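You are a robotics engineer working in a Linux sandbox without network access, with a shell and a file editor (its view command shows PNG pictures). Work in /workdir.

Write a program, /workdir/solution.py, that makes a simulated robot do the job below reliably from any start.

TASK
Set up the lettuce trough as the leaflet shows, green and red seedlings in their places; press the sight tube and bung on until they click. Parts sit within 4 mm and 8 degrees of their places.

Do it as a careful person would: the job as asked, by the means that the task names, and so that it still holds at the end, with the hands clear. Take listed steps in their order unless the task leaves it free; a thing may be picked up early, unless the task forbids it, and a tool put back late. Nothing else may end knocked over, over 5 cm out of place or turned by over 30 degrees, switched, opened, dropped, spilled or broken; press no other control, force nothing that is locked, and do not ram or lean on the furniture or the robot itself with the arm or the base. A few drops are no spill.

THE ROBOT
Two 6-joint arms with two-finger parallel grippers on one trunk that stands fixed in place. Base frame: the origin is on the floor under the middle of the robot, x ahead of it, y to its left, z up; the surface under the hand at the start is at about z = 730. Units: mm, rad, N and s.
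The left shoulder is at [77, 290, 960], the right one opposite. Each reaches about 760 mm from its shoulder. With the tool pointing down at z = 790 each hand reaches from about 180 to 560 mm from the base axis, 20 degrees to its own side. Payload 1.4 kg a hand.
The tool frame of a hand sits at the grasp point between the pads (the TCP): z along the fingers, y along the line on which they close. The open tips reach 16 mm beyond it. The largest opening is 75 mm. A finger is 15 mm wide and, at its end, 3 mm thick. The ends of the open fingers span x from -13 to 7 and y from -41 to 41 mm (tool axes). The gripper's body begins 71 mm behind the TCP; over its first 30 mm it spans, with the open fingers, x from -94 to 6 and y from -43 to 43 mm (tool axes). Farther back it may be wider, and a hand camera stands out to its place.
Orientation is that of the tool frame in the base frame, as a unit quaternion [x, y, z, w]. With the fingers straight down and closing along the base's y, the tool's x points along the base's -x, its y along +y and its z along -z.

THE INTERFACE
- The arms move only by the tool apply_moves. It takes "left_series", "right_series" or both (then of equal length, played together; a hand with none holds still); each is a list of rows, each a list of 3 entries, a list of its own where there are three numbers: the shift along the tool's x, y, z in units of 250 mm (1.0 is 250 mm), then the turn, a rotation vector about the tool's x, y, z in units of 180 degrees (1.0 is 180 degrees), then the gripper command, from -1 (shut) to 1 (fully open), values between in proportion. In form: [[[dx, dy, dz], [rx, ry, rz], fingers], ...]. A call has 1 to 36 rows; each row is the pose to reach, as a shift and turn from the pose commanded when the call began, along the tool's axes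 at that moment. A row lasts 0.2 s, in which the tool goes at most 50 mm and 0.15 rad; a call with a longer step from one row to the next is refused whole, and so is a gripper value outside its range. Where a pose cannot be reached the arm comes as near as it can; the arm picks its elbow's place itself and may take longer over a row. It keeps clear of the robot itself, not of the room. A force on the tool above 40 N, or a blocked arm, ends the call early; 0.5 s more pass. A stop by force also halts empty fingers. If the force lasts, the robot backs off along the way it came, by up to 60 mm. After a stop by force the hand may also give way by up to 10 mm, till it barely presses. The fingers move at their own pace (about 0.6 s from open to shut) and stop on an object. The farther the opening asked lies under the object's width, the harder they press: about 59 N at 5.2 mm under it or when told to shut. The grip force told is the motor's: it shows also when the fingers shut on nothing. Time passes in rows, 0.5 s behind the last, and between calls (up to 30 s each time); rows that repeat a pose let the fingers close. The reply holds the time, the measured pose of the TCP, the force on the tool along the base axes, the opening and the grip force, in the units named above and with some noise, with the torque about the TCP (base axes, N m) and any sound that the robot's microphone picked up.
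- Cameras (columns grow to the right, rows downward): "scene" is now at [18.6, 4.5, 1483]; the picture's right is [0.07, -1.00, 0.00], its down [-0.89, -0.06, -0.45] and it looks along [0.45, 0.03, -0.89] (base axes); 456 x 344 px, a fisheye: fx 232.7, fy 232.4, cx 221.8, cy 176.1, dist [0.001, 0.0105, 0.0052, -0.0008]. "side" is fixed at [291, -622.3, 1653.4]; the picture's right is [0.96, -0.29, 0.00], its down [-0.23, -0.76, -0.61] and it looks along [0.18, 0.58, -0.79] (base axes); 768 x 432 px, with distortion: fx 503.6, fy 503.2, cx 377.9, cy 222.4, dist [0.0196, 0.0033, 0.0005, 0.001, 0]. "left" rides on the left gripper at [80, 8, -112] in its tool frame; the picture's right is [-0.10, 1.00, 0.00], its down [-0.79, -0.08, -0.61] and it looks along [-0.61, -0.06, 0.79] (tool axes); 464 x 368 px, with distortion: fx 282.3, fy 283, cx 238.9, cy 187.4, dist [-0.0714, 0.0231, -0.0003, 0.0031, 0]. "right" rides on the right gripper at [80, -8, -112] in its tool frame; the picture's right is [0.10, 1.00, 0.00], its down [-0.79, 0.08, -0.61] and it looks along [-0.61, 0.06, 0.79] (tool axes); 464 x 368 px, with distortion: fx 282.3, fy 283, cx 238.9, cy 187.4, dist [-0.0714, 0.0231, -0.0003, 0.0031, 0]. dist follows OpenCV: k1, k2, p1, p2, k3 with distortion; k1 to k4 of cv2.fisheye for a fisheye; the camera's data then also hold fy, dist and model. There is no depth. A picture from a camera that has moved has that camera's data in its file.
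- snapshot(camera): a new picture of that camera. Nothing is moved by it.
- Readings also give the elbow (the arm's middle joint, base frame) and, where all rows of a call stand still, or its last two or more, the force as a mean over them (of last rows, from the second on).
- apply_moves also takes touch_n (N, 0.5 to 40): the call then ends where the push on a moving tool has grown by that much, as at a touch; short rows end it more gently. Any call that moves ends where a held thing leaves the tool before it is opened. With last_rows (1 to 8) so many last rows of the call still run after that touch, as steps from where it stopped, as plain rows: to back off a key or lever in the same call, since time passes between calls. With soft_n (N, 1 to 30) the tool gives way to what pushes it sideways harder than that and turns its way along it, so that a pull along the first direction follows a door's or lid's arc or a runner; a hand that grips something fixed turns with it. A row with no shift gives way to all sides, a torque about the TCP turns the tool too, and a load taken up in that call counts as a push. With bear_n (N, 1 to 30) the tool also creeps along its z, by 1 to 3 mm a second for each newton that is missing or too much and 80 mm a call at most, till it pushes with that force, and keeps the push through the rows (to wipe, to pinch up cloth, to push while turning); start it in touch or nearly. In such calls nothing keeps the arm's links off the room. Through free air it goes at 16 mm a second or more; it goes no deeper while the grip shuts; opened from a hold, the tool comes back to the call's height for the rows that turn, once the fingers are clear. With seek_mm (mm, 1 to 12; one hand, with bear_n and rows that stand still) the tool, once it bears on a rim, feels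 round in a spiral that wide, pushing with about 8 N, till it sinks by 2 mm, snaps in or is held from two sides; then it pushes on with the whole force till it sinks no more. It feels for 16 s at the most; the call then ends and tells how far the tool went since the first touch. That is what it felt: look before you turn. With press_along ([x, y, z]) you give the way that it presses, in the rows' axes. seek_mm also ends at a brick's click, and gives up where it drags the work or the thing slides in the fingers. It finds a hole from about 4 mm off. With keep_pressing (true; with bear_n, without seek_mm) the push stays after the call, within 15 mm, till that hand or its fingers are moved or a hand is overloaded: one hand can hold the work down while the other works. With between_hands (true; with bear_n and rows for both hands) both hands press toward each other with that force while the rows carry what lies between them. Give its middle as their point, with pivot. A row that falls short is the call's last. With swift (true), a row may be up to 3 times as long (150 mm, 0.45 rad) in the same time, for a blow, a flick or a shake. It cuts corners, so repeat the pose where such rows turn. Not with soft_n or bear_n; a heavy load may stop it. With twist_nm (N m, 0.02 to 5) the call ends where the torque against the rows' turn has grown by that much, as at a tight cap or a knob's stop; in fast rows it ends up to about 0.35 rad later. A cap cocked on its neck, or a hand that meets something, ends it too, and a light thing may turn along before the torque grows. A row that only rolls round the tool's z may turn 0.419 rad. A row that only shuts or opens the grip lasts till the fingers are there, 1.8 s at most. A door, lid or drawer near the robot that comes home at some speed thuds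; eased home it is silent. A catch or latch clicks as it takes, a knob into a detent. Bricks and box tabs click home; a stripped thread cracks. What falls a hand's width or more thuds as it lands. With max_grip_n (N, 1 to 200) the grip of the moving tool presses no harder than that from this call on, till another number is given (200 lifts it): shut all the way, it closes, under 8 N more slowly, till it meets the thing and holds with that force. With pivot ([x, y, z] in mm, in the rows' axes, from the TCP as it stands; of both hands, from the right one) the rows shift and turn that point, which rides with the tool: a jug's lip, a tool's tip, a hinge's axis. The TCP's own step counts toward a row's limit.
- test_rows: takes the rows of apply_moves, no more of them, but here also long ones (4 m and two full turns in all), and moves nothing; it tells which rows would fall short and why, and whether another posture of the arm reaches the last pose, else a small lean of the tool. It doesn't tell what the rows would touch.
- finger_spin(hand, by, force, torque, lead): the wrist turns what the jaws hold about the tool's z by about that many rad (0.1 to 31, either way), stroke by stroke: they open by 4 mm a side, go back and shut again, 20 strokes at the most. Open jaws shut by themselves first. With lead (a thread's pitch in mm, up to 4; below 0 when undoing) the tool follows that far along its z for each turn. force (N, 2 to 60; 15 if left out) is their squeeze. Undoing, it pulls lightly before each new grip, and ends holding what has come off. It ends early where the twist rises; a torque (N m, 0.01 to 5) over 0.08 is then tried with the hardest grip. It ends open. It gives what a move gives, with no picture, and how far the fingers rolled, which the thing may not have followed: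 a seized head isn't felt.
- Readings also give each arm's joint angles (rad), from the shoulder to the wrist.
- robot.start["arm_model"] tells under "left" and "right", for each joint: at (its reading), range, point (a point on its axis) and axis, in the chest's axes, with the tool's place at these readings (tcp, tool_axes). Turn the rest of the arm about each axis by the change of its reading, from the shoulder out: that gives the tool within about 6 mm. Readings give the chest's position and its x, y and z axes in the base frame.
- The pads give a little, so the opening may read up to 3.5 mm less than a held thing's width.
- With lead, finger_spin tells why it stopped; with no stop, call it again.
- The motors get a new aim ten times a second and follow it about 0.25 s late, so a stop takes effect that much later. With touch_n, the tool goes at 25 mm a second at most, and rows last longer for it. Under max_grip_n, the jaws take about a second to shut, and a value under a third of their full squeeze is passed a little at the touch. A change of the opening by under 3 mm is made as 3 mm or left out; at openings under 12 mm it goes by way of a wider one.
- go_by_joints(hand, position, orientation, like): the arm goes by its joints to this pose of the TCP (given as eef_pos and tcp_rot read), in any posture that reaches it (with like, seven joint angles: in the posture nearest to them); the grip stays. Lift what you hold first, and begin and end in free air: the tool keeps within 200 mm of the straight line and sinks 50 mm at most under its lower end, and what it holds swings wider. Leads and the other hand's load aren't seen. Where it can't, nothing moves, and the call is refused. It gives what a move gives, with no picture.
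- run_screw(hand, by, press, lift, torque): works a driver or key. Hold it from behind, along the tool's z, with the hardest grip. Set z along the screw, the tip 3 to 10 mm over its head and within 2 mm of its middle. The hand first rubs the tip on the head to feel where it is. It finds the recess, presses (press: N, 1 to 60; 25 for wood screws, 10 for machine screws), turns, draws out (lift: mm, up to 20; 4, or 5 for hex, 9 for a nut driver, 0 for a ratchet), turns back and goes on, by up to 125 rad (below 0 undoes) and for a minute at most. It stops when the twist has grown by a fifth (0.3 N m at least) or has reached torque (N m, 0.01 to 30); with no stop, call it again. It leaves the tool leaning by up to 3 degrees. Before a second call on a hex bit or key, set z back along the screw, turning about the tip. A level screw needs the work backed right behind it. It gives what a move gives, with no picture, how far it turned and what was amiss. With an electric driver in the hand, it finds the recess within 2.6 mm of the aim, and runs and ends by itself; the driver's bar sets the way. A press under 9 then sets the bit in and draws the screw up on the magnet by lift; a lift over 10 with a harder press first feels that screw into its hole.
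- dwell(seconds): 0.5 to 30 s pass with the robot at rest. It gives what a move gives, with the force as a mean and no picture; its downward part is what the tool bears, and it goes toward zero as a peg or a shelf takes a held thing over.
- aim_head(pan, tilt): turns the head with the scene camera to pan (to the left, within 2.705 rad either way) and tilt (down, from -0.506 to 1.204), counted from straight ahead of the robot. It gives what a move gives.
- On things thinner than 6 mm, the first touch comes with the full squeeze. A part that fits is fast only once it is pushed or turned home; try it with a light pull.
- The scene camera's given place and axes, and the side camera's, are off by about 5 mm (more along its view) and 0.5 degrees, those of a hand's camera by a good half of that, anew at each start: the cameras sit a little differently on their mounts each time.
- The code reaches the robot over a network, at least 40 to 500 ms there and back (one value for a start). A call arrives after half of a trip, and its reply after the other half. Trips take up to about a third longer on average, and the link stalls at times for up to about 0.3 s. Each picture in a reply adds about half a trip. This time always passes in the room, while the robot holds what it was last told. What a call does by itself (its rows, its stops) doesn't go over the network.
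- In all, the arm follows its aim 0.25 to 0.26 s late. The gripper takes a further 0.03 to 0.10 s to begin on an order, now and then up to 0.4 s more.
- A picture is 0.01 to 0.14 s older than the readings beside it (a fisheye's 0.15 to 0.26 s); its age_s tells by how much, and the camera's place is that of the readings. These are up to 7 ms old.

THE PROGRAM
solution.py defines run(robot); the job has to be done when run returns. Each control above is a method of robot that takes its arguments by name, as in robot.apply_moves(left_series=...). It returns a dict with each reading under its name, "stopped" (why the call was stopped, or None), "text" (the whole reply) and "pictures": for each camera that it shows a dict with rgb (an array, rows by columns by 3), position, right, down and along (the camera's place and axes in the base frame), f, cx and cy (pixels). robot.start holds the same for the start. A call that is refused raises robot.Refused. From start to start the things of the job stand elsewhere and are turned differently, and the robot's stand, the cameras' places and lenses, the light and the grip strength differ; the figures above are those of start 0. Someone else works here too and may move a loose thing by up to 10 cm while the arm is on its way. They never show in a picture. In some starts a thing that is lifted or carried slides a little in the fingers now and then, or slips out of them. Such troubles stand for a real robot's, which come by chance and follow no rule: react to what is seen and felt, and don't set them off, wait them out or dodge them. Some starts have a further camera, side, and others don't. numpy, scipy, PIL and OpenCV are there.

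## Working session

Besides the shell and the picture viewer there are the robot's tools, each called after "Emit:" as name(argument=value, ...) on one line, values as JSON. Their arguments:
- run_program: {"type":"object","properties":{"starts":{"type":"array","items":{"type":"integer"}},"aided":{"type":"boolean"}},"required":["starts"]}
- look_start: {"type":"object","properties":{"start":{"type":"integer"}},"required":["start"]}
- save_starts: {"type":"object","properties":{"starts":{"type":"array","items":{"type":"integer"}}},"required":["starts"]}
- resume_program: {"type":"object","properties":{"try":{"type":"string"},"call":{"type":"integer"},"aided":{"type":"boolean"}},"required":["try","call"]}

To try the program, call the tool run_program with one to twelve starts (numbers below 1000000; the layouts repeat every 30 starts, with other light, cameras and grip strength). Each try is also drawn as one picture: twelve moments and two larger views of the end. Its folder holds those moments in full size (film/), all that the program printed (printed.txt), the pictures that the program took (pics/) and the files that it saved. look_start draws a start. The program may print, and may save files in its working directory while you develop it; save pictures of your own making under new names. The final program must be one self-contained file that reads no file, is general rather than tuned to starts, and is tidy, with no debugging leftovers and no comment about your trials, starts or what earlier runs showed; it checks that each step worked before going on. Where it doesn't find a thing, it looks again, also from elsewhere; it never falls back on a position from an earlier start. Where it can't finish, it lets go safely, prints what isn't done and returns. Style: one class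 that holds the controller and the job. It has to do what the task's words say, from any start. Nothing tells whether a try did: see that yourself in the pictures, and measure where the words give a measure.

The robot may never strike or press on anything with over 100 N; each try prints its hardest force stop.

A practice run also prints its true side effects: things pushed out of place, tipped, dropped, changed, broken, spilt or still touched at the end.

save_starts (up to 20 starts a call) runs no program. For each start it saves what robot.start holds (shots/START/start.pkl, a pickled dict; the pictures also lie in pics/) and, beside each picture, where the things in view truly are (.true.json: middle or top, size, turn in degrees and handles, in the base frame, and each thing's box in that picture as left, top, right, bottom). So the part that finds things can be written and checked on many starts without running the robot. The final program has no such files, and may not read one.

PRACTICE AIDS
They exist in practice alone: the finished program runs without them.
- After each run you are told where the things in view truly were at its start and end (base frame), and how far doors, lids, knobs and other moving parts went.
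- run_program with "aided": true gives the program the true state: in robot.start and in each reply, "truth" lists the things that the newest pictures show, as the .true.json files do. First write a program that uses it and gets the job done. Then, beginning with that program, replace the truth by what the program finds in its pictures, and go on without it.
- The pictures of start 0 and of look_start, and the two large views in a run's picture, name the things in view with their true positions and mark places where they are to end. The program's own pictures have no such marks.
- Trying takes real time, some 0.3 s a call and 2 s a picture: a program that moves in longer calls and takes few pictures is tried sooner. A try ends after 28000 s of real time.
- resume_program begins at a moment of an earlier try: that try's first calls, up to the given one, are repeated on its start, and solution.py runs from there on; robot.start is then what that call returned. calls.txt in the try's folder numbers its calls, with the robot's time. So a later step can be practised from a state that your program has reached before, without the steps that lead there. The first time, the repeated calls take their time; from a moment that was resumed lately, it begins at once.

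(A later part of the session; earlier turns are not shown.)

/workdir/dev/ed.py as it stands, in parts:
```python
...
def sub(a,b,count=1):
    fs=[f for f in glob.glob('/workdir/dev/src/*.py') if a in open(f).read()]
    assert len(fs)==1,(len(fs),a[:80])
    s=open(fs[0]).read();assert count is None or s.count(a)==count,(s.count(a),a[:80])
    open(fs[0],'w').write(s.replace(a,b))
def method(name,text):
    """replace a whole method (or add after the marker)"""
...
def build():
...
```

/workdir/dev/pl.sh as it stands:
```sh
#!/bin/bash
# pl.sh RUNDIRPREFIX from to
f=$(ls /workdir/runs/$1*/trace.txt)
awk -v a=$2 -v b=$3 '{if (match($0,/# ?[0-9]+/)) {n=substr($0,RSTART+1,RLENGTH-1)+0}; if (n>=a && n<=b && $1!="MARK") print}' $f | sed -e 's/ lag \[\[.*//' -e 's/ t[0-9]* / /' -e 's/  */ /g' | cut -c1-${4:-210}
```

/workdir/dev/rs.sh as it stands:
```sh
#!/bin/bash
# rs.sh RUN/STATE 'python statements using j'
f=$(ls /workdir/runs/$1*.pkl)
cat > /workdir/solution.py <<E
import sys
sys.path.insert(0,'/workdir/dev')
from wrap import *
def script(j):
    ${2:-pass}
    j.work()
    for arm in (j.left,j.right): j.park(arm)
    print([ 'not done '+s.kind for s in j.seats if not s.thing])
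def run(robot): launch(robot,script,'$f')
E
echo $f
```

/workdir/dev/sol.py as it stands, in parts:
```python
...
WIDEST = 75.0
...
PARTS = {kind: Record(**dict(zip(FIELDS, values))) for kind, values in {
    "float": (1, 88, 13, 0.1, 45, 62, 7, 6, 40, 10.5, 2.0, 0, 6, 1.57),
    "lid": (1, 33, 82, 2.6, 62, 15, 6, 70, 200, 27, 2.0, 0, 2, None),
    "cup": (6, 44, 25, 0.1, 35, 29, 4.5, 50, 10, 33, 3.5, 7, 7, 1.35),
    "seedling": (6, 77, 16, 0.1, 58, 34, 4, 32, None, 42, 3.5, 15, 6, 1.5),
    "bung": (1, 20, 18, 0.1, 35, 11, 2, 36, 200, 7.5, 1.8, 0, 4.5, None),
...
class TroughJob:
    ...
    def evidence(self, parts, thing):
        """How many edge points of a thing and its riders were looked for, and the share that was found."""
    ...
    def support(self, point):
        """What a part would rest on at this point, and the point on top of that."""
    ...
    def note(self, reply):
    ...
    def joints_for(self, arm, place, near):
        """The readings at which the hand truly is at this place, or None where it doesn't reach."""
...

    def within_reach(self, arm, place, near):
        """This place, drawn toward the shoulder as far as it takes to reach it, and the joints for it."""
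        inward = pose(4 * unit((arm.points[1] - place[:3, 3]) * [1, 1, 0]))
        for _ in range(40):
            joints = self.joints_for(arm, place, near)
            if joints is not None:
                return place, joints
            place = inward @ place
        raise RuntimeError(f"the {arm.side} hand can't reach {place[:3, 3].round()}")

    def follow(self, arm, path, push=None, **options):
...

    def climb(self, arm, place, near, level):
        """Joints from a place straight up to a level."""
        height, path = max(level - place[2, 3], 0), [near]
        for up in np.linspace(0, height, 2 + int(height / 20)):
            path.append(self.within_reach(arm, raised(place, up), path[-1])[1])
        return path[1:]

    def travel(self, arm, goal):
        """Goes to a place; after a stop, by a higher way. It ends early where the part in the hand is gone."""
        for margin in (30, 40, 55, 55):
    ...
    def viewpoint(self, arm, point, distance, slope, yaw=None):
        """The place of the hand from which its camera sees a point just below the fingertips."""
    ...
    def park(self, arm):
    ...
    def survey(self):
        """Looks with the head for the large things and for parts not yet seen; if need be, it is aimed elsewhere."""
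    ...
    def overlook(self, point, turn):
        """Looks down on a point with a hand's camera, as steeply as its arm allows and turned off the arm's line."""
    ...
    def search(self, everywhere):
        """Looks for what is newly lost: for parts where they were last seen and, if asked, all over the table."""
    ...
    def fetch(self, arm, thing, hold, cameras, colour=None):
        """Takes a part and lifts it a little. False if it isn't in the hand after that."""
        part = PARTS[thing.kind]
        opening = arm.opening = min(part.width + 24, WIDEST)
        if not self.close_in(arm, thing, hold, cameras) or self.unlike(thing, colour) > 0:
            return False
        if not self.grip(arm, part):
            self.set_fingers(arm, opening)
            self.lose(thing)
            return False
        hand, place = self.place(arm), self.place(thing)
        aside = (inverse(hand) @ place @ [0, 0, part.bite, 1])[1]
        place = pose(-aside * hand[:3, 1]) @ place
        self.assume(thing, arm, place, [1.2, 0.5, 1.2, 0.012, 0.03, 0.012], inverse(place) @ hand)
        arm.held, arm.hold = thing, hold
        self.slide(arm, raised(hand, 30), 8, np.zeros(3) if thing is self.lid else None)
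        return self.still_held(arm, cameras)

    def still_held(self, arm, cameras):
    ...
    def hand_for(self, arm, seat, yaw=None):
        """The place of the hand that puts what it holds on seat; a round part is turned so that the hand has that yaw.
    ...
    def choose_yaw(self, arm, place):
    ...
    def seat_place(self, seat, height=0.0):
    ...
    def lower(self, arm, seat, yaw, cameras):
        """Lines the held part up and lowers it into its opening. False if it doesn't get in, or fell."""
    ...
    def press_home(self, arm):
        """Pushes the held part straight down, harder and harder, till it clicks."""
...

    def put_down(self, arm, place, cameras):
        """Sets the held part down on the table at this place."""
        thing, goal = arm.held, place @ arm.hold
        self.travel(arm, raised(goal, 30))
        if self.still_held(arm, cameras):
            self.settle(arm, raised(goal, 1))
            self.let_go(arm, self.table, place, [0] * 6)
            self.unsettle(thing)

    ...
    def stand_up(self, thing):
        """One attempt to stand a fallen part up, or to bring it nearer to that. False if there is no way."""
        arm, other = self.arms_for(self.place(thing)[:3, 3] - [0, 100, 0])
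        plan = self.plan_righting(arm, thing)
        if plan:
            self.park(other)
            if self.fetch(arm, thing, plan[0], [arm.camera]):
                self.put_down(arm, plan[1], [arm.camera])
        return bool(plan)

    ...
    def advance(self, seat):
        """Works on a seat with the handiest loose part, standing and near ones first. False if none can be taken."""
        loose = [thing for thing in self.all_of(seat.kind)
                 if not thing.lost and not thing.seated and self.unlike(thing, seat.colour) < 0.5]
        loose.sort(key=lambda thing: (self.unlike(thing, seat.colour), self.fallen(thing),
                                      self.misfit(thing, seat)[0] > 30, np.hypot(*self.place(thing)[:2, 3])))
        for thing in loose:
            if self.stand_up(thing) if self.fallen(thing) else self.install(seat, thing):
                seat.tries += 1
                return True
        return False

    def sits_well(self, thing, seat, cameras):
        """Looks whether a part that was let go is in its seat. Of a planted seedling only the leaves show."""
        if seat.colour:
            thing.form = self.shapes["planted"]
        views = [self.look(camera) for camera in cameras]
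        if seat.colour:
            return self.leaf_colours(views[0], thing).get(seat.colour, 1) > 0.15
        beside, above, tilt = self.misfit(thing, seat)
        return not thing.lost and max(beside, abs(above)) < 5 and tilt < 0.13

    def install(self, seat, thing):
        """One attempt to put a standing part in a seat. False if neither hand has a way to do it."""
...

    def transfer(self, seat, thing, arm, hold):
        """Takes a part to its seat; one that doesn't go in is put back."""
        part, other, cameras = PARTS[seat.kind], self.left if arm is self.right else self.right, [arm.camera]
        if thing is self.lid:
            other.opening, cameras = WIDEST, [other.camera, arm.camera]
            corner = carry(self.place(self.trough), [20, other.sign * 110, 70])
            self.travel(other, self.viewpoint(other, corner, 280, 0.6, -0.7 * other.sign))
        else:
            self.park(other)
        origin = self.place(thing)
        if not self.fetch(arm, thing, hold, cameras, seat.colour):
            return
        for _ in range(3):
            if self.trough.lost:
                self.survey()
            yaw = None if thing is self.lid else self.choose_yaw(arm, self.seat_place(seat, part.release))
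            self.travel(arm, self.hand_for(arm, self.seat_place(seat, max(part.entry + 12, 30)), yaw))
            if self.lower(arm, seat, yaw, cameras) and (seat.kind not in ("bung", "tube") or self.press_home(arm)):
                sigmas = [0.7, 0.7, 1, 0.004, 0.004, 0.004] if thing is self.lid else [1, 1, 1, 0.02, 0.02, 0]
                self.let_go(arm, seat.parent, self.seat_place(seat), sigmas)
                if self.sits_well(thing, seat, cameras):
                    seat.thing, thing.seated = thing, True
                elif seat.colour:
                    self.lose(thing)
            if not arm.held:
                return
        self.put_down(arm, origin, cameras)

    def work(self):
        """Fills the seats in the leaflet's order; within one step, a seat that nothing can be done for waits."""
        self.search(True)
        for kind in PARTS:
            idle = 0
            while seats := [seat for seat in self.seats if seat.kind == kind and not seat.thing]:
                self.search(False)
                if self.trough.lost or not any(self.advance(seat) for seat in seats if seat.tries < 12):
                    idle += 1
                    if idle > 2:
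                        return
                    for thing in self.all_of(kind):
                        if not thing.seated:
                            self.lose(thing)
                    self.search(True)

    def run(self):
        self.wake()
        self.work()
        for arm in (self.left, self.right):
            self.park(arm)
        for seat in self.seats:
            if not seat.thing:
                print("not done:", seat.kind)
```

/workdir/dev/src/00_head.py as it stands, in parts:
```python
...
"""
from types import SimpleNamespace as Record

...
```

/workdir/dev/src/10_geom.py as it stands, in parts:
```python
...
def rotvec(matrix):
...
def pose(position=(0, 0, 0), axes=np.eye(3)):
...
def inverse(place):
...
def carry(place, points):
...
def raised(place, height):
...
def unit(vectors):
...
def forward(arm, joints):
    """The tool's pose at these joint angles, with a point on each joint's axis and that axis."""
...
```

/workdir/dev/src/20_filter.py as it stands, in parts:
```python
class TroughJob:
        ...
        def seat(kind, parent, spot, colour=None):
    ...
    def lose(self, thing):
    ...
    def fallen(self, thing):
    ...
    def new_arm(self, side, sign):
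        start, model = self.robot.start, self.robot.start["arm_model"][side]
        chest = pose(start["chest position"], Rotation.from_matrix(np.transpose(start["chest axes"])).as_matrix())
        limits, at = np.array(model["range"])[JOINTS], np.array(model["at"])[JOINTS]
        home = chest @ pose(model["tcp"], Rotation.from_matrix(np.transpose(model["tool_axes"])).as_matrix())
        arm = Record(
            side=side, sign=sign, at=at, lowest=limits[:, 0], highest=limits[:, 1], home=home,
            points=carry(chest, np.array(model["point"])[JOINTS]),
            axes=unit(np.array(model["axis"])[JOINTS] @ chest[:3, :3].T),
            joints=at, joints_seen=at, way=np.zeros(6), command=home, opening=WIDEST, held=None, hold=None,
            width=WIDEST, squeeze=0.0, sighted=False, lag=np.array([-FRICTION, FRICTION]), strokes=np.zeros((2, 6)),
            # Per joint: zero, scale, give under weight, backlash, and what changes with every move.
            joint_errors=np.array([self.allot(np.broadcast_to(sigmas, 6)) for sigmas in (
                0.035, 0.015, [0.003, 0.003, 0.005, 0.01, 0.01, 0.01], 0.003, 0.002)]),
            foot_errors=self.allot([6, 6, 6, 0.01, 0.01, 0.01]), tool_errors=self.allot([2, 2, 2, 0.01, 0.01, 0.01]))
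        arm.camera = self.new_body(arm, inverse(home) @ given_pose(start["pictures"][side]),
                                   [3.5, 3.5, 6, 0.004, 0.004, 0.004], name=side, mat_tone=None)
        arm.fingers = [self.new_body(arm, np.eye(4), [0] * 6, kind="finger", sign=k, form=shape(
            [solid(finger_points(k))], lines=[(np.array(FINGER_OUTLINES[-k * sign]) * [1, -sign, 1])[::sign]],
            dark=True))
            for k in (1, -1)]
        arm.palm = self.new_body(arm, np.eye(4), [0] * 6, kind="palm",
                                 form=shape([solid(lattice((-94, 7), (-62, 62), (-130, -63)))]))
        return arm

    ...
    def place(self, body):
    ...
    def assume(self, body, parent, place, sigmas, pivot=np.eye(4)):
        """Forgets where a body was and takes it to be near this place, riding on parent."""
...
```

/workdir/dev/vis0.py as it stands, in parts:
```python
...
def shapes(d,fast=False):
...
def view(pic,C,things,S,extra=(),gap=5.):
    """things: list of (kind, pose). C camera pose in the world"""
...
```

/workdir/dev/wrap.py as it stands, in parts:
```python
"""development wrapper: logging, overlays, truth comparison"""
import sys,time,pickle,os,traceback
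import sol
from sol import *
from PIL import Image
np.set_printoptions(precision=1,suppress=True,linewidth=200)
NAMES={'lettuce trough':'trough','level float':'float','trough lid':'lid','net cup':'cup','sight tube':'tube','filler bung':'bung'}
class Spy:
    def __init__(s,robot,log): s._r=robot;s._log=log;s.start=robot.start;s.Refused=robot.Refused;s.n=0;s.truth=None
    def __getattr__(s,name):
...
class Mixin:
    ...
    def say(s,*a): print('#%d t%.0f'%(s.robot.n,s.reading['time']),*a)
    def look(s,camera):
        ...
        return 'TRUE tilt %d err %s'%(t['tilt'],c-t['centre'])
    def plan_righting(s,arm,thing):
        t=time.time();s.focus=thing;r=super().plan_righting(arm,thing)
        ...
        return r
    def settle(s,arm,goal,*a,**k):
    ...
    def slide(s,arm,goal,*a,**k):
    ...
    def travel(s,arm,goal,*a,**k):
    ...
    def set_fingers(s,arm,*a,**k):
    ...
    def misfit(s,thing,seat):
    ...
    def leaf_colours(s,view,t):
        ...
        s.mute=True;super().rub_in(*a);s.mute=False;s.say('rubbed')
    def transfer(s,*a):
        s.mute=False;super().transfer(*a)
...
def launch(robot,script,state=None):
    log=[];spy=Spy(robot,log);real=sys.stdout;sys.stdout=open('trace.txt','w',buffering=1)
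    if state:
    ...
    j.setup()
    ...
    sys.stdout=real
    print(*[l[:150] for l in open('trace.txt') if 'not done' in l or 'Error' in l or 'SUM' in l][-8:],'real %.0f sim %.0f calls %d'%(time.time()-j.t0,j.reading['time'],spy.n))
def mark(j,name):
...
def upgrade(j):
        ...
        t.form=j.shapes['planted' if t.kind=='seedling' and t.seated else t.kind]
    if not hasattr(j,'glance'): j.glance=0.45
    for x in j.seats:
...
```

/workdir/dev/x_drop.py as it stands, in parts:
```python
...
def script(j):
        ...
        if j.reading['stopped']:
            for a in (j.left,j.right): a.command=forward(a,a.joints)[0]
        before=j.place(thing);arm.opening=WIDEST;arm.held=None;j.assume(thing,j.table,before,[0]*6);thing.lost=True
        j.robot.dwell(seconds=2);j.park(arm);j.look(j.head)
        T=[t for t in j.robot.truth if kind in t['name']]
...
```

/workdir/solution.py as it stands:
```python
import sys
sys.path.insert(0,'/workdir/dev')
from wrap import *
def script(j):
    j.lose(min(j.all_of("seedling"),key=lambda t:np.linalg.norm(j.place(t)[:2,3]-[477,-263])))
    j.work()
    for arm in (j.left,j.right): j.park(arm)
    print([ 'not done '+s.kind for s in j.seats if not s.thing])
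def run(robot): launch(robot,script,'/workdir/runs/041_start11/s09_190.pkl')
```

```bash
cd /workdir/dev; cat > ev.sh <<'EOF'
#!/bin/bash
# ev.sh RUN from to : events only
./pl.sh $1 ${2:-0} ${3:-9999} ${4:-190} | grep -E "adopt|sweep|RIGHT|LOST|INJECT|FAILED|Error|not done|heard: thud|force|blocked|SUM"
EOF
chmod +x ev.sh; ./ev.sh 046; ./pl.sh 046 260 305 160 | grep -v misfit
```

```text
#192 sweep seedling 993 6.9s 0.98(535,-197 h0 p0) 0.85(464,-269 h0 p85) 0.81(475,-267 h0 p0) 0.81(453,-341 h0 p0) 0.77(469,-267 h0 p42)
#194 sweep seedling 43 0.2s 0.64(469,-270 h0 p42) 0.64(471,-271 h0 p25) 0.61(476,-270 h0 p0) 0.60(464,-267 h0 p85) 0.59(465,-268 h0 p64)
#194 adopt seedling [ 469.4 -269.2 746.4] lean 41 head 1 True ev 26 1.00 votes 0.01 0.50 TRUE tilt 40 err [11.5 3.2 -0.4]
#258 RIGHT seedling [ 475.7 -269.6 753.3] head 3 pick [ 510.5 -267.7 762.6] yaw 3 tilt 38 put [ 487.8 -275.2 762.1] yaw 93 tilt 40 lean 86 took 3.8
#271 ==== END 13 FAILED
#271 RIGHT seedling [ 488.9 -309.6 751.6] head 93 pick [ 486.9 -264. 763.3] yaw 93 tilt -28 put [ 479.2 -281.5 784.7] yaw 3 tilt 58 lean 0 took 0.1
#285 ==== END 13 FAILED
SUM lid 1.4/0 float1 1.2/0 cup6 1.3/0 red3 1.7/0 green3 2.6/0 tube1 0.5/0
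#260 look right jump [ 0.4 0.4 -0.2] 0.1 | seedling true [ 34.4 -307.4 16. ] tilt 86 err [0.6 1.1 0.1] lean 87.9
#261 settle right off [-0.5 0.5 -0.8] ang 0.4
#262 look right jump [ 0.8 -0.2 0.1] 0.2 seed43:0.67 | seedling true [ 34.4 -307.4 16. ] tilt 86 err [ 0.4 1.1 -0.1] lean 88.2
#263 fingers (32.8,) w 32.5 f 0.0
#264 fingers (30.0,) w 30.0 f 2.8
#265 slide right off [ 0.3 -0.2 -0.4] F [-0.5, 0.2, -1.0] w 30.0
#266 look right jump [0.4 0.6 0. ] 0.1 seed29:1.00 | seedling true [ 34.4 -306.4 45. ] tilt 86 err [ 0.7 0.1 -0.8] lean 87.3
#267 travel right [ 487.8 -275.2 792.1] off [ 0.2 -0.1 -3.2] w 30.0
#268 look right jump [-0. -0.6 0.7] 0.4 lid17:0.46 seed29:1.00 | seedling true [ 7.4 -311.9 42. ] tilt 85 err [-0.5 0.5 -0.9] lean 85.5
#269 settle right off [-0.9 -0.5 -0.4] ang 0.4
#270 fingers (44.0, 200) w 43.9 f 0.0
#271 slide right off [ 0.2 -0.4 0.6] F [0.8, -0.2, -0.7] w 43.9
#271 ==== END 13 FAILED
#271 ==== STEP 13 seedling green [-44. -48. -21.]
#271 RIGHT seedling [ 488.9 -309.6 751.6] head 93 pick [ 486.9 -264. 763.3] yaw 93 tilt -28 put [ 479.2 -281.5 784.7] yaw 3 tilt 58 lean 0 took 0.1
#272 travel right [ 486.9 -264. 821.3] off [ 1.8 -1.3 -1.1] w 56.0
#273 look right jump [-0.2 -0.2 1.6] 0.3 | seedling true [ 9.4 -311.9 15. ] tilt 86 err [-1.4 1.1 0.7] lean 85.5
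#274 settle right off [ 1.5 -0.2 0.9] ang 0.4
#275 look right jump [ 0.5 -0.2 -0.4] 0.3 | seedling true [ 9.4 -311.9 15. ] tilt 86 err [-1.4 1.2 1.2] lean 85.2
#276 fingers (32.8,) w 33.0 f 0.0
#277 fingers (30.5,) w 30.4 f 1.9
#278 slide right off [-0.4 0.5 -0.7] F [0.5, 0.0, 0.1] w 30.4
#279 look right jump [ 0.1 -1. 0.2] 0.1 seed45:1.00 tube13:0.69 | seedling true [ 8.4 -311.9 45. ] tilt 86 err [-0.9 0.6 1. ] lean 85.0
#281 travel right [ 479.2 -281.5 814.7] off [-1. 0.8 -3.2] w 30.4
#282 look right jump [ 0.2 -0.2 -0.9] 0.1 seed46:0.98 | seedling true [ 8.6 -319.9 63. ] tilt 1 err [-1.2 0.1 -0.5] lean 0.4
#283 settle right off [-0.2 0.4 -0.1] ang 0.1
#284 fingers (44.4, 200) w 44.5 f 0.0
#285 slide right off [ 1.1 -0.2 2.6] F [-0.3, 0.7, 0.3] w 44.5
#285 ==== END 13 FAILED
#285 ==== STEP 13 seedling green [-44. -48. -21.]
#285 PLAN seedling [ 487.7 -281.2 738.4] yaw 3 tilt 20 room 39 real 230
#286 travel right [ 488.2 -281.1 846.6] off [-0.4 0.4 -1.1] w 56.4
#287 look right jump [ 0.2 -0.4 -0.4] 0.2 | seedling true [ 8.6 -319.9 38. ] tilt 0 err [-0.4 0.1 0.3] lean 0.0
#288 settle right off [ 0.3 -0.6 0.5] ang 0.3
#289 look right jump [ 0. 0.3 -0.1] 0.1 | seedling true [ 8.6 -319.9 38. ] tilt 0 err [-0.3 0.2 0.3] lean 0.0
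#290 fingers (32.8,) w 32.4 f 0.1
 # 291 TEXT ['stopped in row 2 (right hand): the held thing left the tool; the commanded pose is now the measured one']
#291 fingers (29.9,) w 30.0 f 3.1
#292 slide right off [-0.5 -0.3 0.4] F [1.5, 0.0, 0.5] w 30.0
#293 look right jump [ 0.2 0.5 -0.9] 0.2 seed31:1.00 | seedling true [ 8.6 -320.9 69. ] tilt 0 err [-0.3 0.6 -0.7] lean 0.6
#294 travel right [439. -6.3 883.2] off [-1.9 0.2 -1.4] w 30.0
#295 look right jump [ 0.6 -0. -0.6] 0.3 trou44:0.39 seed12:1.00 | seedling true [-46.2 -47.8 132. ] tilt 0 err [ 1.4 0.5 -1.3] lean 0.2
#296 slide right off [0.7 0.1 2.5] F [0.4, 0.6, 0.7] w 30.0
#297 look right jump [ 0.2 -0.2 -0.4] 0.2 trou53:0.36 cup7:0.71 | seedling true [-44.2 -46.8 96. ] tilt 0 err [ 1. 0.9 -0.7] lean 0.2
#298 fingers (44.0, 200) w 43.9 f 0.1
#299 slide right off [-1.3 -0.3 -1.3] F [-0.1, -0.9, -0.3] w 43.9
#300 look right jump [-0. 0. 0.] 0.0 trou37:0.46 | seedling true [-44.2 -46.8 79. ] tilt 0 err [-0. 0.5 -0.5] lean 0.1
#300 leaves {'red': 0.03, 'green': 0.59}
#300 ==== END 13 OK
#300 ==== STEP 14 bung None [ -30. -118. 2.5]
#300 PLAN bung [648.7 305.6 738.5] yaw 1 tilt 26 room 17 real 257
#301 travel right [ 260. -450. 978.5] off [-1.7 -1.3 3.8] w 62.0
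#302 travel left [647.5 305.6 800.6] off [-0.5 0.6 2.2] w 59.9
#303 look left jump [ 0.8 -0.3 0.6] 0.1 
#304 settle left off [-0.7 -0.3 3.1] ang 0.2
#305 look left jump [ 0.8 0.5 -0.2] 0.0 
```

```bash
cd /workdir/dev; cp -r src bak/src_046; grep -n "within_reach" src/*.py | grep -v ")\[1\]"; cat > e1.py <<'EOF'
import sys,re,glob;sys.path.insert(0,'/workdir/dev')
from ed import *
for f in glob.glob('src/*.py'):
    s=open(f).read();s2=re.sub(r'(self\.within_reach\(.*?(?:arm\.joints|path\[-1\])\))\[1\]',r'\1',s);open(f,'w').write(s2)
method('within_reach','''
    def within_reach(self, arm, place, near):
        """The joints for this place, which is drawn toward the shoulder as far as it takes to reach it."""
        inward = 4 * unit((arm.points[1] - place[:3, 3]) * [1, 1, 0])
        for steps in range(40):
            joints = self.joints_for(arm, pose(steps * inward) @ place, near)
            if joints is not None:
                return joints
        raise RuntimeError(f"the {arm.side} hand can't reach {place[:3, 3].round()}")
''')
method('climb','''
    def climb(self, arm, place, near, level):
        """Joints from a place straight up to a level, or as high as the arm gets."""
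        height, path = max(level - place[2, 3], 0), [self.within_reach(arm, place, near)]
        with suppress(RuntimeError):
            for up in np.linspace(0, height, 2 + int(height / 20))[1:]:
                path.append(self.within_reach(arm, raised(place, up), path[-1]))
        return path
''')
sub('from types import','from contextlib import suppress\nfrom types import')
sub('opening=WIDEST, held=None, hold=None,','opening=WIDEST, held=None, hold=None, origin=None,')
sub('''        arm.held, arm.hold = thing, hold
''','''        arm.held, arm.hold, arm.origin = thing, hold, place
''')
method('let_go','''
    def let_go(self, arm, thing, parent, place, sigmas):
        """Opens the fingers and lifts the hand clear; the part is then expected at this place, riding on parent."""
        part, arm.held, thing.lost = PARTS[thing.kind], None, False
        self.set_fingers(arm, min(part.width + 13, WIDEST), part.grip or 200)
        self.assume(thing, parent, place, sigmas)
        self.slide(arm, raised(self.place(arm), part.height - part.bite + 18))
        arm.opening = min(part.width + 30, WIDEST)
''')
sub('''    def put_down(self, arm, place, cameras):''','''    def put_down(self, arm, place):''')
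sub('''        if self.still_held(arm, cameras):
            self.settle(arm, raised(goal, 1))
            self.let_go(arm, self.table, place, [0] * 6)
''','''        if self.still_held(arm, [arm.camera]):
            self.settle(arm, raised(goal, 1))
            self.let_go(arm, thing, self.support(place[:3, 3])[0] if thing is not self.lid else self.table, place, [0] * 6)
''')
sub('self.put_down(arm, plan[1], [arm.camera])','self.put_down(arm, plan[1])')
method('sits_well','''
    def shows_seated(self, view, thing, seat):
        """Whether a picture shows the part in its seat. Of a planted seedling only the leaves show."""
        if seat.colour:
            return self.leaf_colours(view, thing).get(seat.colour, 0) > 0.22
        (count, match), (beside, above, tilt) = self.evidence(view.parts, thing), self.misfit(thing, seat)
        return count >= 8 and match > 0.5 and max(beside, abs(above)) < 5 and tilt < 0.13

    def sits_well(self, thing, seat, cameras):
        """Looks whether a part that was let go is in its seat; if that doesn't show, once more from above."""
        if seat.colour:
            thing.form = self.shapes["planted"]
        views = [self.look(camera) for camera in cameras]
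        return any(self.shows_seated(view, thing, seat) for view in views) or not thing.lost and any(
            self.shows_seated(self.overlook(self.seat_place(seat)[:3, 3], turn), thing, seat) for turn in (0, 0.4))
''')
method('transfer','''
    def transfer(self, seat, thing, arm, hold):
        """Takes a part to its seat and checks it there; one that doesn't go in is kept in the hand."""
        part, other, cameras = PARTS[seat.kind], self.left if arm is self.right else self.right, [arm.camera]
        if thing is self.lid:
            other.opening, cameras = WIDEST, [other.camera, arm.camera]
            corner = carry(self.place(self.trough), [20, other.sign * 110, 70])
            self.travel(other, self.viewpoint(other, corner, 280, 0.6, -0.7 * other.sign))
        else:
            self.park(other)
        if not self.fetch(arm, thing, hold, cameras, seat.colour):
            return
        for _ in range(3):
            if self.trough.lost:
                self.survey()
            yaw = None if thing is self.lid else self.choose_yaw(arm, self.seat_place(seat, part.release))
            self.travel(arm, self.hand_for(arm, self.seat_place(seat, max(part.entry + 12, 30)), yaw))
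            needs_click = seat.kind in ("bung", "tube")
            home = self.lower(arm, seat, yaw, cameras) and (not needs_click or self.press_home(arm))
            # A part that has slipped out right over its seat may well have dropped into it.
            if home or not arm.held and self.misfit(thing, seat)[0] < 12:
                sigmas = [0.7, 0.7, 1, 0.004, 0.004, 0.004] if thing is self.lid else [1, 1, 1, 0.02, 0.02, 0]
                self.let_go(arm, thing, seat.parent, self.seat_place(seat), sigmas)
                if self.sits_well(thing, seat, cameras) and (home or not needs_click):
                    seat.thing, thing.seated = thing, True
                elif seat.colour:
                    self.lose(thing)
            if not arm.held:
                return
''')
sub('''            if self.stand_up(thing) if self.fallen(thing) else self.install(seat, thing):
                seat.tries += 1
                return True
        return False
''','''            try:
                if not (self.stand_up(thing) if self.fallen(thing) else self.install(seat, thing)):
                    continue
            except (RuntimeError, self.robot.Refused) as trouble:
                print(f"trouble with a {seat.kind}: {trouble}")
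            self.put_back()
            seat.tries += 1
            return True
        return False

    def put_back(self):
        """Returns what a hand still holds to where it was taken from."""
        for arm in (self.left, self.right):
            if arm.held:
                self.put_down(arm, arm.origin)
''')
method('run','''
    def clear_hands(self):
        for arm in (self.left, self.right):
            if arm.held:
                self.set_fingers(arm, WIDEST)
                arm.held = None
            self.park(arm)

    def run(self):
        for stage in (self.work, self.put_back, self.clear_hands):
            try:
                stage()
            except (RuntimeError, self.robot.Refused) as trouble:
                print("stopped:", trouble)
        missing = [f"{seat.colour} {seat.kind}" if seat.colour else seat.kind for seat in self.seats if not seat.thing]
        print("not done: " + ", ".join(missing) if missing else "the trough is set up")
''')
sub('''        self.search(True)
        for kind in PARTS:''','''        self.wake()
        self.search(True)
        for kind in PARTS:''')
build()
EOF
python3 e1.py; grep -n "within_reach" src/*.py | cut -c1-170; python3 - <<'EOF'
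s=open('/workdir/dev/wrap.py').read()
s=s.replace('''    def plan_righting''','''    odds={};armed=False;dropped=()
    def wake(s):
        if not s.robot.n: super().wake()
    def fetch(s,arm,thing,*a):
        r=super().fetch(arm,thing,*a)
        if s.odds:
            if not hasattr(s,'rng'): s.rng=np.random.default_rng(int(abs(s.reading['left_wrist_force'][0]*1e3+s.state[5]*1e6))%100000)
            s.armed=r and all(thing is not t for t in s.dropped) and s.rng.random()<s.odds.get(thing.kind,0)
        return r
    def send(s,arm,commands,**o):
        if s.armed and arm.held and len(commands)>12:
            s.armed=False;s.dropped=[*s.dropped,arm.held];k=s.rng.integers(2,8)
            steps=[inverse(arm.command)@p for p in commands[:k+2]]
            rows=[[(st[:3,3]/250).tolist(),(rotvec(st[:3,:3])/np.pi).tolist(),2*(arm.opening if i<k else min(75,arm.width+12))/75-1] for i,st in enumerate(steps)]
            s.note(s.robot.apply_moves(**{arm.side+'_series':rows}));arm.command=commands[k+1]
            if s.reading['stopped']:
                for a in (s.left,s.right): a.command=forward(a,a.joints)[0]
            s.say('INJECT',arm.held.kind,'row',k,s.place(arm.held)[:3,3])
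            super().send(arm,[arm.command]*4);return False
        return super().send(arm,commands,**o)
    def plan_righting''',1)
s=s.replace('''    if not hasattr(j,'glance')''','''    for a in (j.left,j.right):
        if not hasattr(a,'origin'): a.origin=None
    if not hasattr(j,'glance')''')
s=s.replace("""'not done' in l or 'Error' in l""","""'not done' in l or 'Error' in l or 'trouble' in l or l.startswith('stopped:')""")
open('/workdir/dev/wrap.py','w').write(s)
s=open('/workdir/dev/rs.sh').read()
a=s.index('    j.work()');b=s.index('def run')
open('/workdir/dev/rs.sh','w').write(s[:a]+'    j.run()\n'+s[b:])
open('/workdir/dev/stub_inj.py','w').write('''import sys
sys.path.insert(0,'/workdir/dev')
from wrap import *
def script(j):
    j.odds=dict(seedling=.3,cup=.25,float=.25,tube=.5,bung=.5)
    j.run()
def run(robot): launch(robot,script)
''')
EOF
cp stub_inj.py ../solution.py
```

```text
src/40_move.py:49:    def within_reach(self, arm, place, near):
src/40_move.py:49:    def within_reach(self, arm, place, near):
src/40_move.py:85:        above = self.within_reach(arm, raised(goal, height), arm.joints)
src/40_move.py:86:        end = self.within_reach(arm, goal, arm.joints)
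src/40_move.py:100:            path.append(self.within_reach(arm, between(start, goal, (k + 1) / count), path[-1]))
src/40_move.py:141:        height, path = max(level - place[2, 3], 0), [self.within_reach(arm, place, near)]
src/40_move.py:144:                path.append(self.within_reach(arm, raised(place, up), path[-1]))
src/50_job.py:182:            path.append(self.within_reach(arm, self.hand_for(arm, place, yaw), path[-1]))
```

```bash
cd /workdir; ls; ls dev dev/src dev/bak; wc -l dev/src/*; cat solution.py; cat dev/wrap.py
```

```text
dev
pics
runs
shots
solution.py
start0
dev:
__pycache__
armfit.py
ba.py
ba1.pkl
bak
build.py
cam.py
col.py
e1.py
ed.py
ev.sh
fing.py
fing2.py
kin.py
mont.py
ov.py
pl.sh
plot.py
replay.py
rig.py
rs.sh
sol.py
src
stiff.py
stub.py
stub_inj.py
t_feas.py
t_fing.py
t_gp0.py
t_hand.py
t_head.py
t_lag.py
t_lag2.py
t_lag3.py
t_lag4.py
t_lag5.py
t_lag6.py
t_lag7.py
t_lid.py
t_plan.py
t_plug.py
t_res.py
t_right.py
t_survey.py
t_tub.py
t_x.py
vis0.py
wrap.py
x_drop.py
x_grip.py

dev/bak:
solution_v1.py
src_041
src_046

dev/src:
00_head.py
10_geom.py
20_filter.py
30_vision.py
35_look.py
40_move.py
50_job.py
   70 dev/src/00_head.py
  315 dev/src/10_geom.py
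  133 dev/src/20_filter.py
  225 dev/src/30_vision.py
  161 dev/src/35_look.py
  184 dev/src/40_move.py
  402 dev/src/50_job.py
 1490 total
import sys
sys.path.insert(0,'/workdir/dev')
from wrap import *
def script(j):
    j.odds=dict(seedling=.3,cup=.25,float=.25,tube=.5,bung=.5)
    j.run()
def run(robot): launch(robot,script)
"""development wrapper: logging, overlays, truth comparison"""
import sys,time,pickle,os,traceback
import sol
from sol import *
from PIL import Image
np.set_printoptions(precision=1,suppress=True,linewidth=200)
NAMES={'lettuce trough':'trough','level float':'float','trough lid':'lid','net cup':'cup','sight tube':'tube','filler bung':'bung'}
class Spy:
    def __init__(s,robot,log): s._r=robot;s._log=log;s.start=robot.start;s.Refused=robot.Refused;s.n=0;s.truth=None
    def __getattr__(s,name):
        f=getattr(s._r,name)
        def g(**kw):
            r=f(**kw);s.n+=1;s._log.append((name,kw,r))
            if 'truth' in r: s.truth=r['truth']
            if name!='snapshot':
                t=[l for l in r['text'].split('\n') if not l.startswith(('left','right','chest','head','time','stops so','truth'))]
                if t: print('   #',s.n,'TEXT',t)
            return r
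        return g
def overlay(j,v,sc=1.5):
    im=cv2.resize(v.picture['rgb'],None,fx=sc,fy=sc,interpolation=cv2.INTER_CUBIC)
    for p in getattr(v,'parts',[]):
        px,n=j.draw(v,j.place(p.body),p.edges)
        for u,m in zip(px,p.matched):
            if np.abs(u).max()<2000: cv2.circle(im,tuple((((u+.5)*sc-.5)*16).astype(int)),13,(255,255,0) if m else (255,0,255),-1,cv2.LINE_AA,4)
    return im if v.camera.name=='scene' else im[::-1,::-1]
class Mixin:
    quiet=False
    def setup(s):
        os.makedirs('ov',exist_ok=True);s.t0=time.time()
    def say(s,*a): print('#%d t%.0f'%(s.robot.n,s.reading['time']),*a)
    def look(s,camera):
        b0=s.place(camera);before=[t for t in s.things if t.lost]
        v=super().look(camera);b1=s.place(camera)
        Image.fromarray(overlay(s,v)).save('ov/%03d.jpg'%s.robot.n,quality=88)
        s.say('look',camera.name,'jump',(b1-b0)[:3,3],'%.1f'%np.degrees(apart(b0,b1)[1]),' '.join(f'{p.body.kind[:4]}{len(p.matched)}:{p.match:.2f}' for p in v.parts if p.match<.8 or p.body.parent.side),*['LOST '+t.kind for t in s.things if t.lost and all(t is not b for b in before)],s.compare(v))
        return v
    def compare(s,v):
        T=s.robot.truth
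        if not T: return ''
        T=T['things'] if isinstance(T,dict) else T
        tr=[t for t in T if t['name']=='lettuce trough']
        if tr: s.ref=pose(np.array(tr[0]['centre'])-[0,0,34],rot([0,0,np.radians(tr[0]['yaw']+90)]))
        if not hasattr(s,'ref') or s.trough.lost: return ''
        out=''
        for th in s.things:
            if th.parent is s.table and th is not getattr(s,'focus',None) or th.lost or th.parent is not s.table and not th.parent.side and th is not getattr(s,'focus',None): continue
            c=carry(inverse(s.place(s.trough))@s.place(th),[0,0,{'cup':22.5}.get(th.kind,PARTS[th.kind].height/2)])
            m=[(carry(inverse(s.ref),t['centre']),t) for t in T if NAMES.get(t['name'],'seedling' if 'seedling' in t['name'] else '')==th.kind]
            if m:
                b,t=min(m,key=lambda a:np.linalg.norm(a[0]-c));out+=f' | {th.kind} true {b} tilt {t["tilt"]} err {c-b} lean {np.degrees(lean(s.place(th))):.1f}'
        return out
    def adopt(s,view,thing,support,place):
        r=super().adopt(view,thing,support,place)
        P=s.place(thing) if r else place
        s.say('adopt',thing.kind,P[:3,3],'lean %.0f head %.0f'%(np.degrees(lean(P)),np.degrees(heading(P))),r,*(['ev %d %.2f'%s.evidence(view.parts,thing),'votes %.2f %.2f'%tuple(thing.votes.values()),s.nearest(thing)] if r else []))
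        if r and s.robot.n: Image.fromarray(overlay(s,view)).save('ov/%03d.jpg'%s.robot.n,quality=88)
        return r
    def nearest(s,th):
        m=[t for t in s.robot.truth or [] if th.kind in t['name']]
        if not m or th.kind not in PARTS: return ''
        c=carry(s.place(th),[0,0,PARTS[th.kind].height/2]);t=min(m,key=lambda t:np.linalg.norm(c-t['centre']))
        return 'TRUE tilt %d err %s'%(t['tilt'],c-t['centre'])
    odds={};armed=False;dropped=()
    def wake(s):
        if not s.robot.n: super().wake()
    def fetch(s,arm,thing,*a):
        r=super().fetch(arm,thing,*a)
        if s.odds:
            if not hasattr(s,'rng'): s.rng=np.random.default_rng(int(abs(s.reading['left_wrist_force'][0]*1e3+s.state[5]*1e6))%100000)
            s.armed=r and all(thing is not t for t in s.dropped) and s.rng.random()<s.odds.get(thing.kind,0)
        return r
    def send(s,arm,commands,**o):
        if s.armed and arm.held and len(commands)>12:
            s.armed=False;s.dropped=[*s.dropped,arm.held];k=s.rng.integers(2,8)
            steps=[inverse(arm.command)@p for p in commands[:k+2]]
            rows=[[(st[:3,3]/250).tolist(),(rotvec(st[:3,:3])/np.pi).tolist(),2*(arm.opening if i<k else min(75,arm.width+12))/75-1] for i,st in enumerate(steps)]
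            s.note(s.robot.apply_moves(**{arm.side+'_series':rows}));arm.command=commands[k+1]
            if s.reading['stopped']:
                for a in (s.left,s.right): a.command=forward(a,a.joints)[0]
            s.say('INJECT',arm.held.kind,'row',k,s.place(arm.held)[:3,3])
            super().send(arm,[arm.command]*4);return False
        return super().send(arm,commands,**o)
    def plan_righting(s,arm,thing):
        t=time.time();s.focus=thing;r=super().plan_righting(arm,thing)
        d=lambda M:'%s yaw %.0f tilt %.0f'%(M[:3,3],np.degrees(heading(M)),np.degrees(np.arctan2((rot([0,0,-heading(M)])@M[:3,2])[0],-M[2,2])))
        s.say('RIGHT',thing.kind,s.place(thing)[:3,3],'head %.0f'%np.degrees(heading(s.place(thing))),*([None] if r is None else ['pick',d(s.place(thing)@r[0]),'put',d(r[1]@r[0]),'lean %.0f'%np.degrees(lean(r[1]))]),'took %.1f'%(time.time()-t))
        return r
    def settle(s,arm,goal,*a,**k):
        r=super().settle(arm,goal,*a,**k);s.say('settle',arm.side,'off',s.offset(arm,goal),'ang %.1f'%np.degrees(apart(s.place(arm),goal)[1]),'lag',(arm.lag*1000).round().astype(int).tolist());return r
    def slide(s,arm,goal,*a,**k):
        r=super().slide(arm,goal,*a,**k);s.say('slide',arm.side,'off',s.offset(arm,goal),'F',s.reading[arm.side+'_wrist_force'],'w',arm.width);return r
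    def travel(s,arm,goal,*a,**k):
        r=super().travel(arm,goal,*a,**k);s.say('travel',arm.side,goal[:3,3],'off',s.offset(arm,goal),'w',arm.width);return r
    def set_fingers(s,arm,*a,**k):
        r=super().set_fingers(arm,*a,**k);s.say('fingers',a,'w',arm.width,'f',s.reading[arm.side+'_grasp_force']);return r
    def plan_hold(s,arm,thing,*a,**k):
        s.focus=thing;h=super().plan_hold(arm,thing,*a,**k)
        if h is None: s.say('PLAN',thing.kind,None)
        else: M=s.place(thing)@h;s.say('PLAN',thing.kind,s.place(thing)[:3,3],'yaw %.0f tilt %.0f room %.0f'%(np.degrees(heading(M)),180-np.degrees(lean(M)),s.clearance(s.obstacles(thing),hand_cloud(min(75,PARTS[thing.kind].width+24)),M)),'real %.0f'%(time.time()-s.t0))
        return h
    def misfit(s,thing,seat):
        r=super().misfit(thing,seat)
        if getattr(s,'mute',0): return r
        there=inverse(s.seat_place(seat))@s.place(thing);s.say('misfit',thing.kind,there[:3,3],'lean %.1f'%np.degrees(r[2]),'yaw %.1f'%np.degrees(heading(there)) if thing.kind=='lid' else '');return r
    def leaf_colours(s,view,t):
        r=super().leaf_colours(view,t)
        if t.form is s.shapes['planted']: s.say('leaves',{k:round(float(v),2) for k,v in r.items()})
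        return r
    def rub_in(s,*a):
        s.mute=True;super().rub_in(*a);s.mute=False;s.say('rubbed')
    def transfer(s,*a):
        s.mute=False;super().transfer(*a)
    def sweep(s,view,kind,starts,half,stride):
        t=time.time();r=super().sweep(view,kind,starts,half,stride)
        if view.camera is not s.head: s.say('sweep',kind,len(starts),'%.1fs'%(time.time()-t),*['%.2f(%d,%d h%d p%d)'%(a,*P[:2,3],np.degrees(heading(P)),np.degrees(lean(P))) for a,P in r[:5]])
        return r
    def advance(s,seat):
        k=[i for i,x in enumerate(s.seats) if x is seat][0];s.say('==== STEP',k,seat.kind,seat.colour,seat.spot);mark(s,'s%02d_%03d'%(k,s.robot.n))
        s.mute=True;r=super().advance(seat);s.mute=False;s.say('==== END',k,'OK' if seat.thing else 'FAILED' if r else 'FAILED no plan');return r
    def store(s,name='state.pkl'):
        d={k:v for k,v in vars(s).items() if k!='robot'};pickle.dump(d,open(name,'wb'))
class Job(Mixin,TroughJob): pass
def launch(robot,script,state=None):
    log=[];spy=Spy(robot,log);real=sys.stdout;sys.stdout=open('trace.txt','w',buffering=1)
    if state:
        j=Job.__new__(Job);vars(j).update(pickle.load(open(state,'rb')));j.robot=spy;spy.n=j.calls;upgrade(j)
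    else: j=Job(spy)
    j.setup()
    try: script(j)
    except Exception: traceback.print_exc(file=sys.stdout)
    if spy.truth:
        try: spy.snapshot(camera='scene');print('SUM',verdict(spy.truth))
        except Exception: traceback.print_exc(file=sys.stdout)
    pickle.dump(dict(start=dict(robot.start),log=log),open('log.pkl','wb'))
    sys.stdout=real
    print(*[l[:150] for l in open('trace.txt') if 'not done' in l or 'Error' in l or 'trouble' in l or l.startswith('stopped:') or 'SUM' in l][-8:],'real %.0f sim %.0f calls %d'%(time.time()-j.t0,j.reading['time'],spy.n))
def mark(j,name):
    j.calls=j.robot.n;j.store(name+'.pkl');print('MARK',name,'call',j.calls)

def verdict(T):
    by=lambda w:[t for t in T if w in t['name']]
    lid,tr=by('lid')[0],by('lettuce trough')[0];yaw=np.radians((lid['yaw']+tr['yaw'])/2+90)
    ref=inverse(pose(np.array(lid['centre'])-[0,0,16],rot([0,0,yaw])));out=[]
    for w,spots,z in (('float',[SPIGOT],-13),('cup',CUP_HOLES,-2),('red',CUP_HOLES[::2],18),('green',CUP_HOLES[1::2],18),('tube',[SPIGOT],34),('bung',[FILL_HOLE],14)):
        e=[min(np.linalg.norm(carry(ref,t['centre'])-[*p,z]) for p in spots) for t in by(w)]
        if e: out.append('%s%d %.1f/%d'%(w,len(e),max(e),max(t['tilt'] for t in by(w))))
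    return 'lid %.1f/%d '%(np.linalg.norm(np.array(lid['centre'])-tr['centre']-[0,0,43]),lid['tilt'])+' '.join(out)

def upgrade(j):
    j.shapes=kit_shapes()
    for t in j.things:
        if not hasattr(t,'seen'): t.seen=True
        t.form=j.shapes['planted' if t.kind=='seedling' and t.seated else t.kind]
    for a in (j.left,j.right):
        if not hasattr(a,'origin'): a.origin=None
    if not hasattr(j,'glance'): j.glance=0.45
    for x in j.seats:
        if not hasattr(x,'tries'): x.tries=0
```

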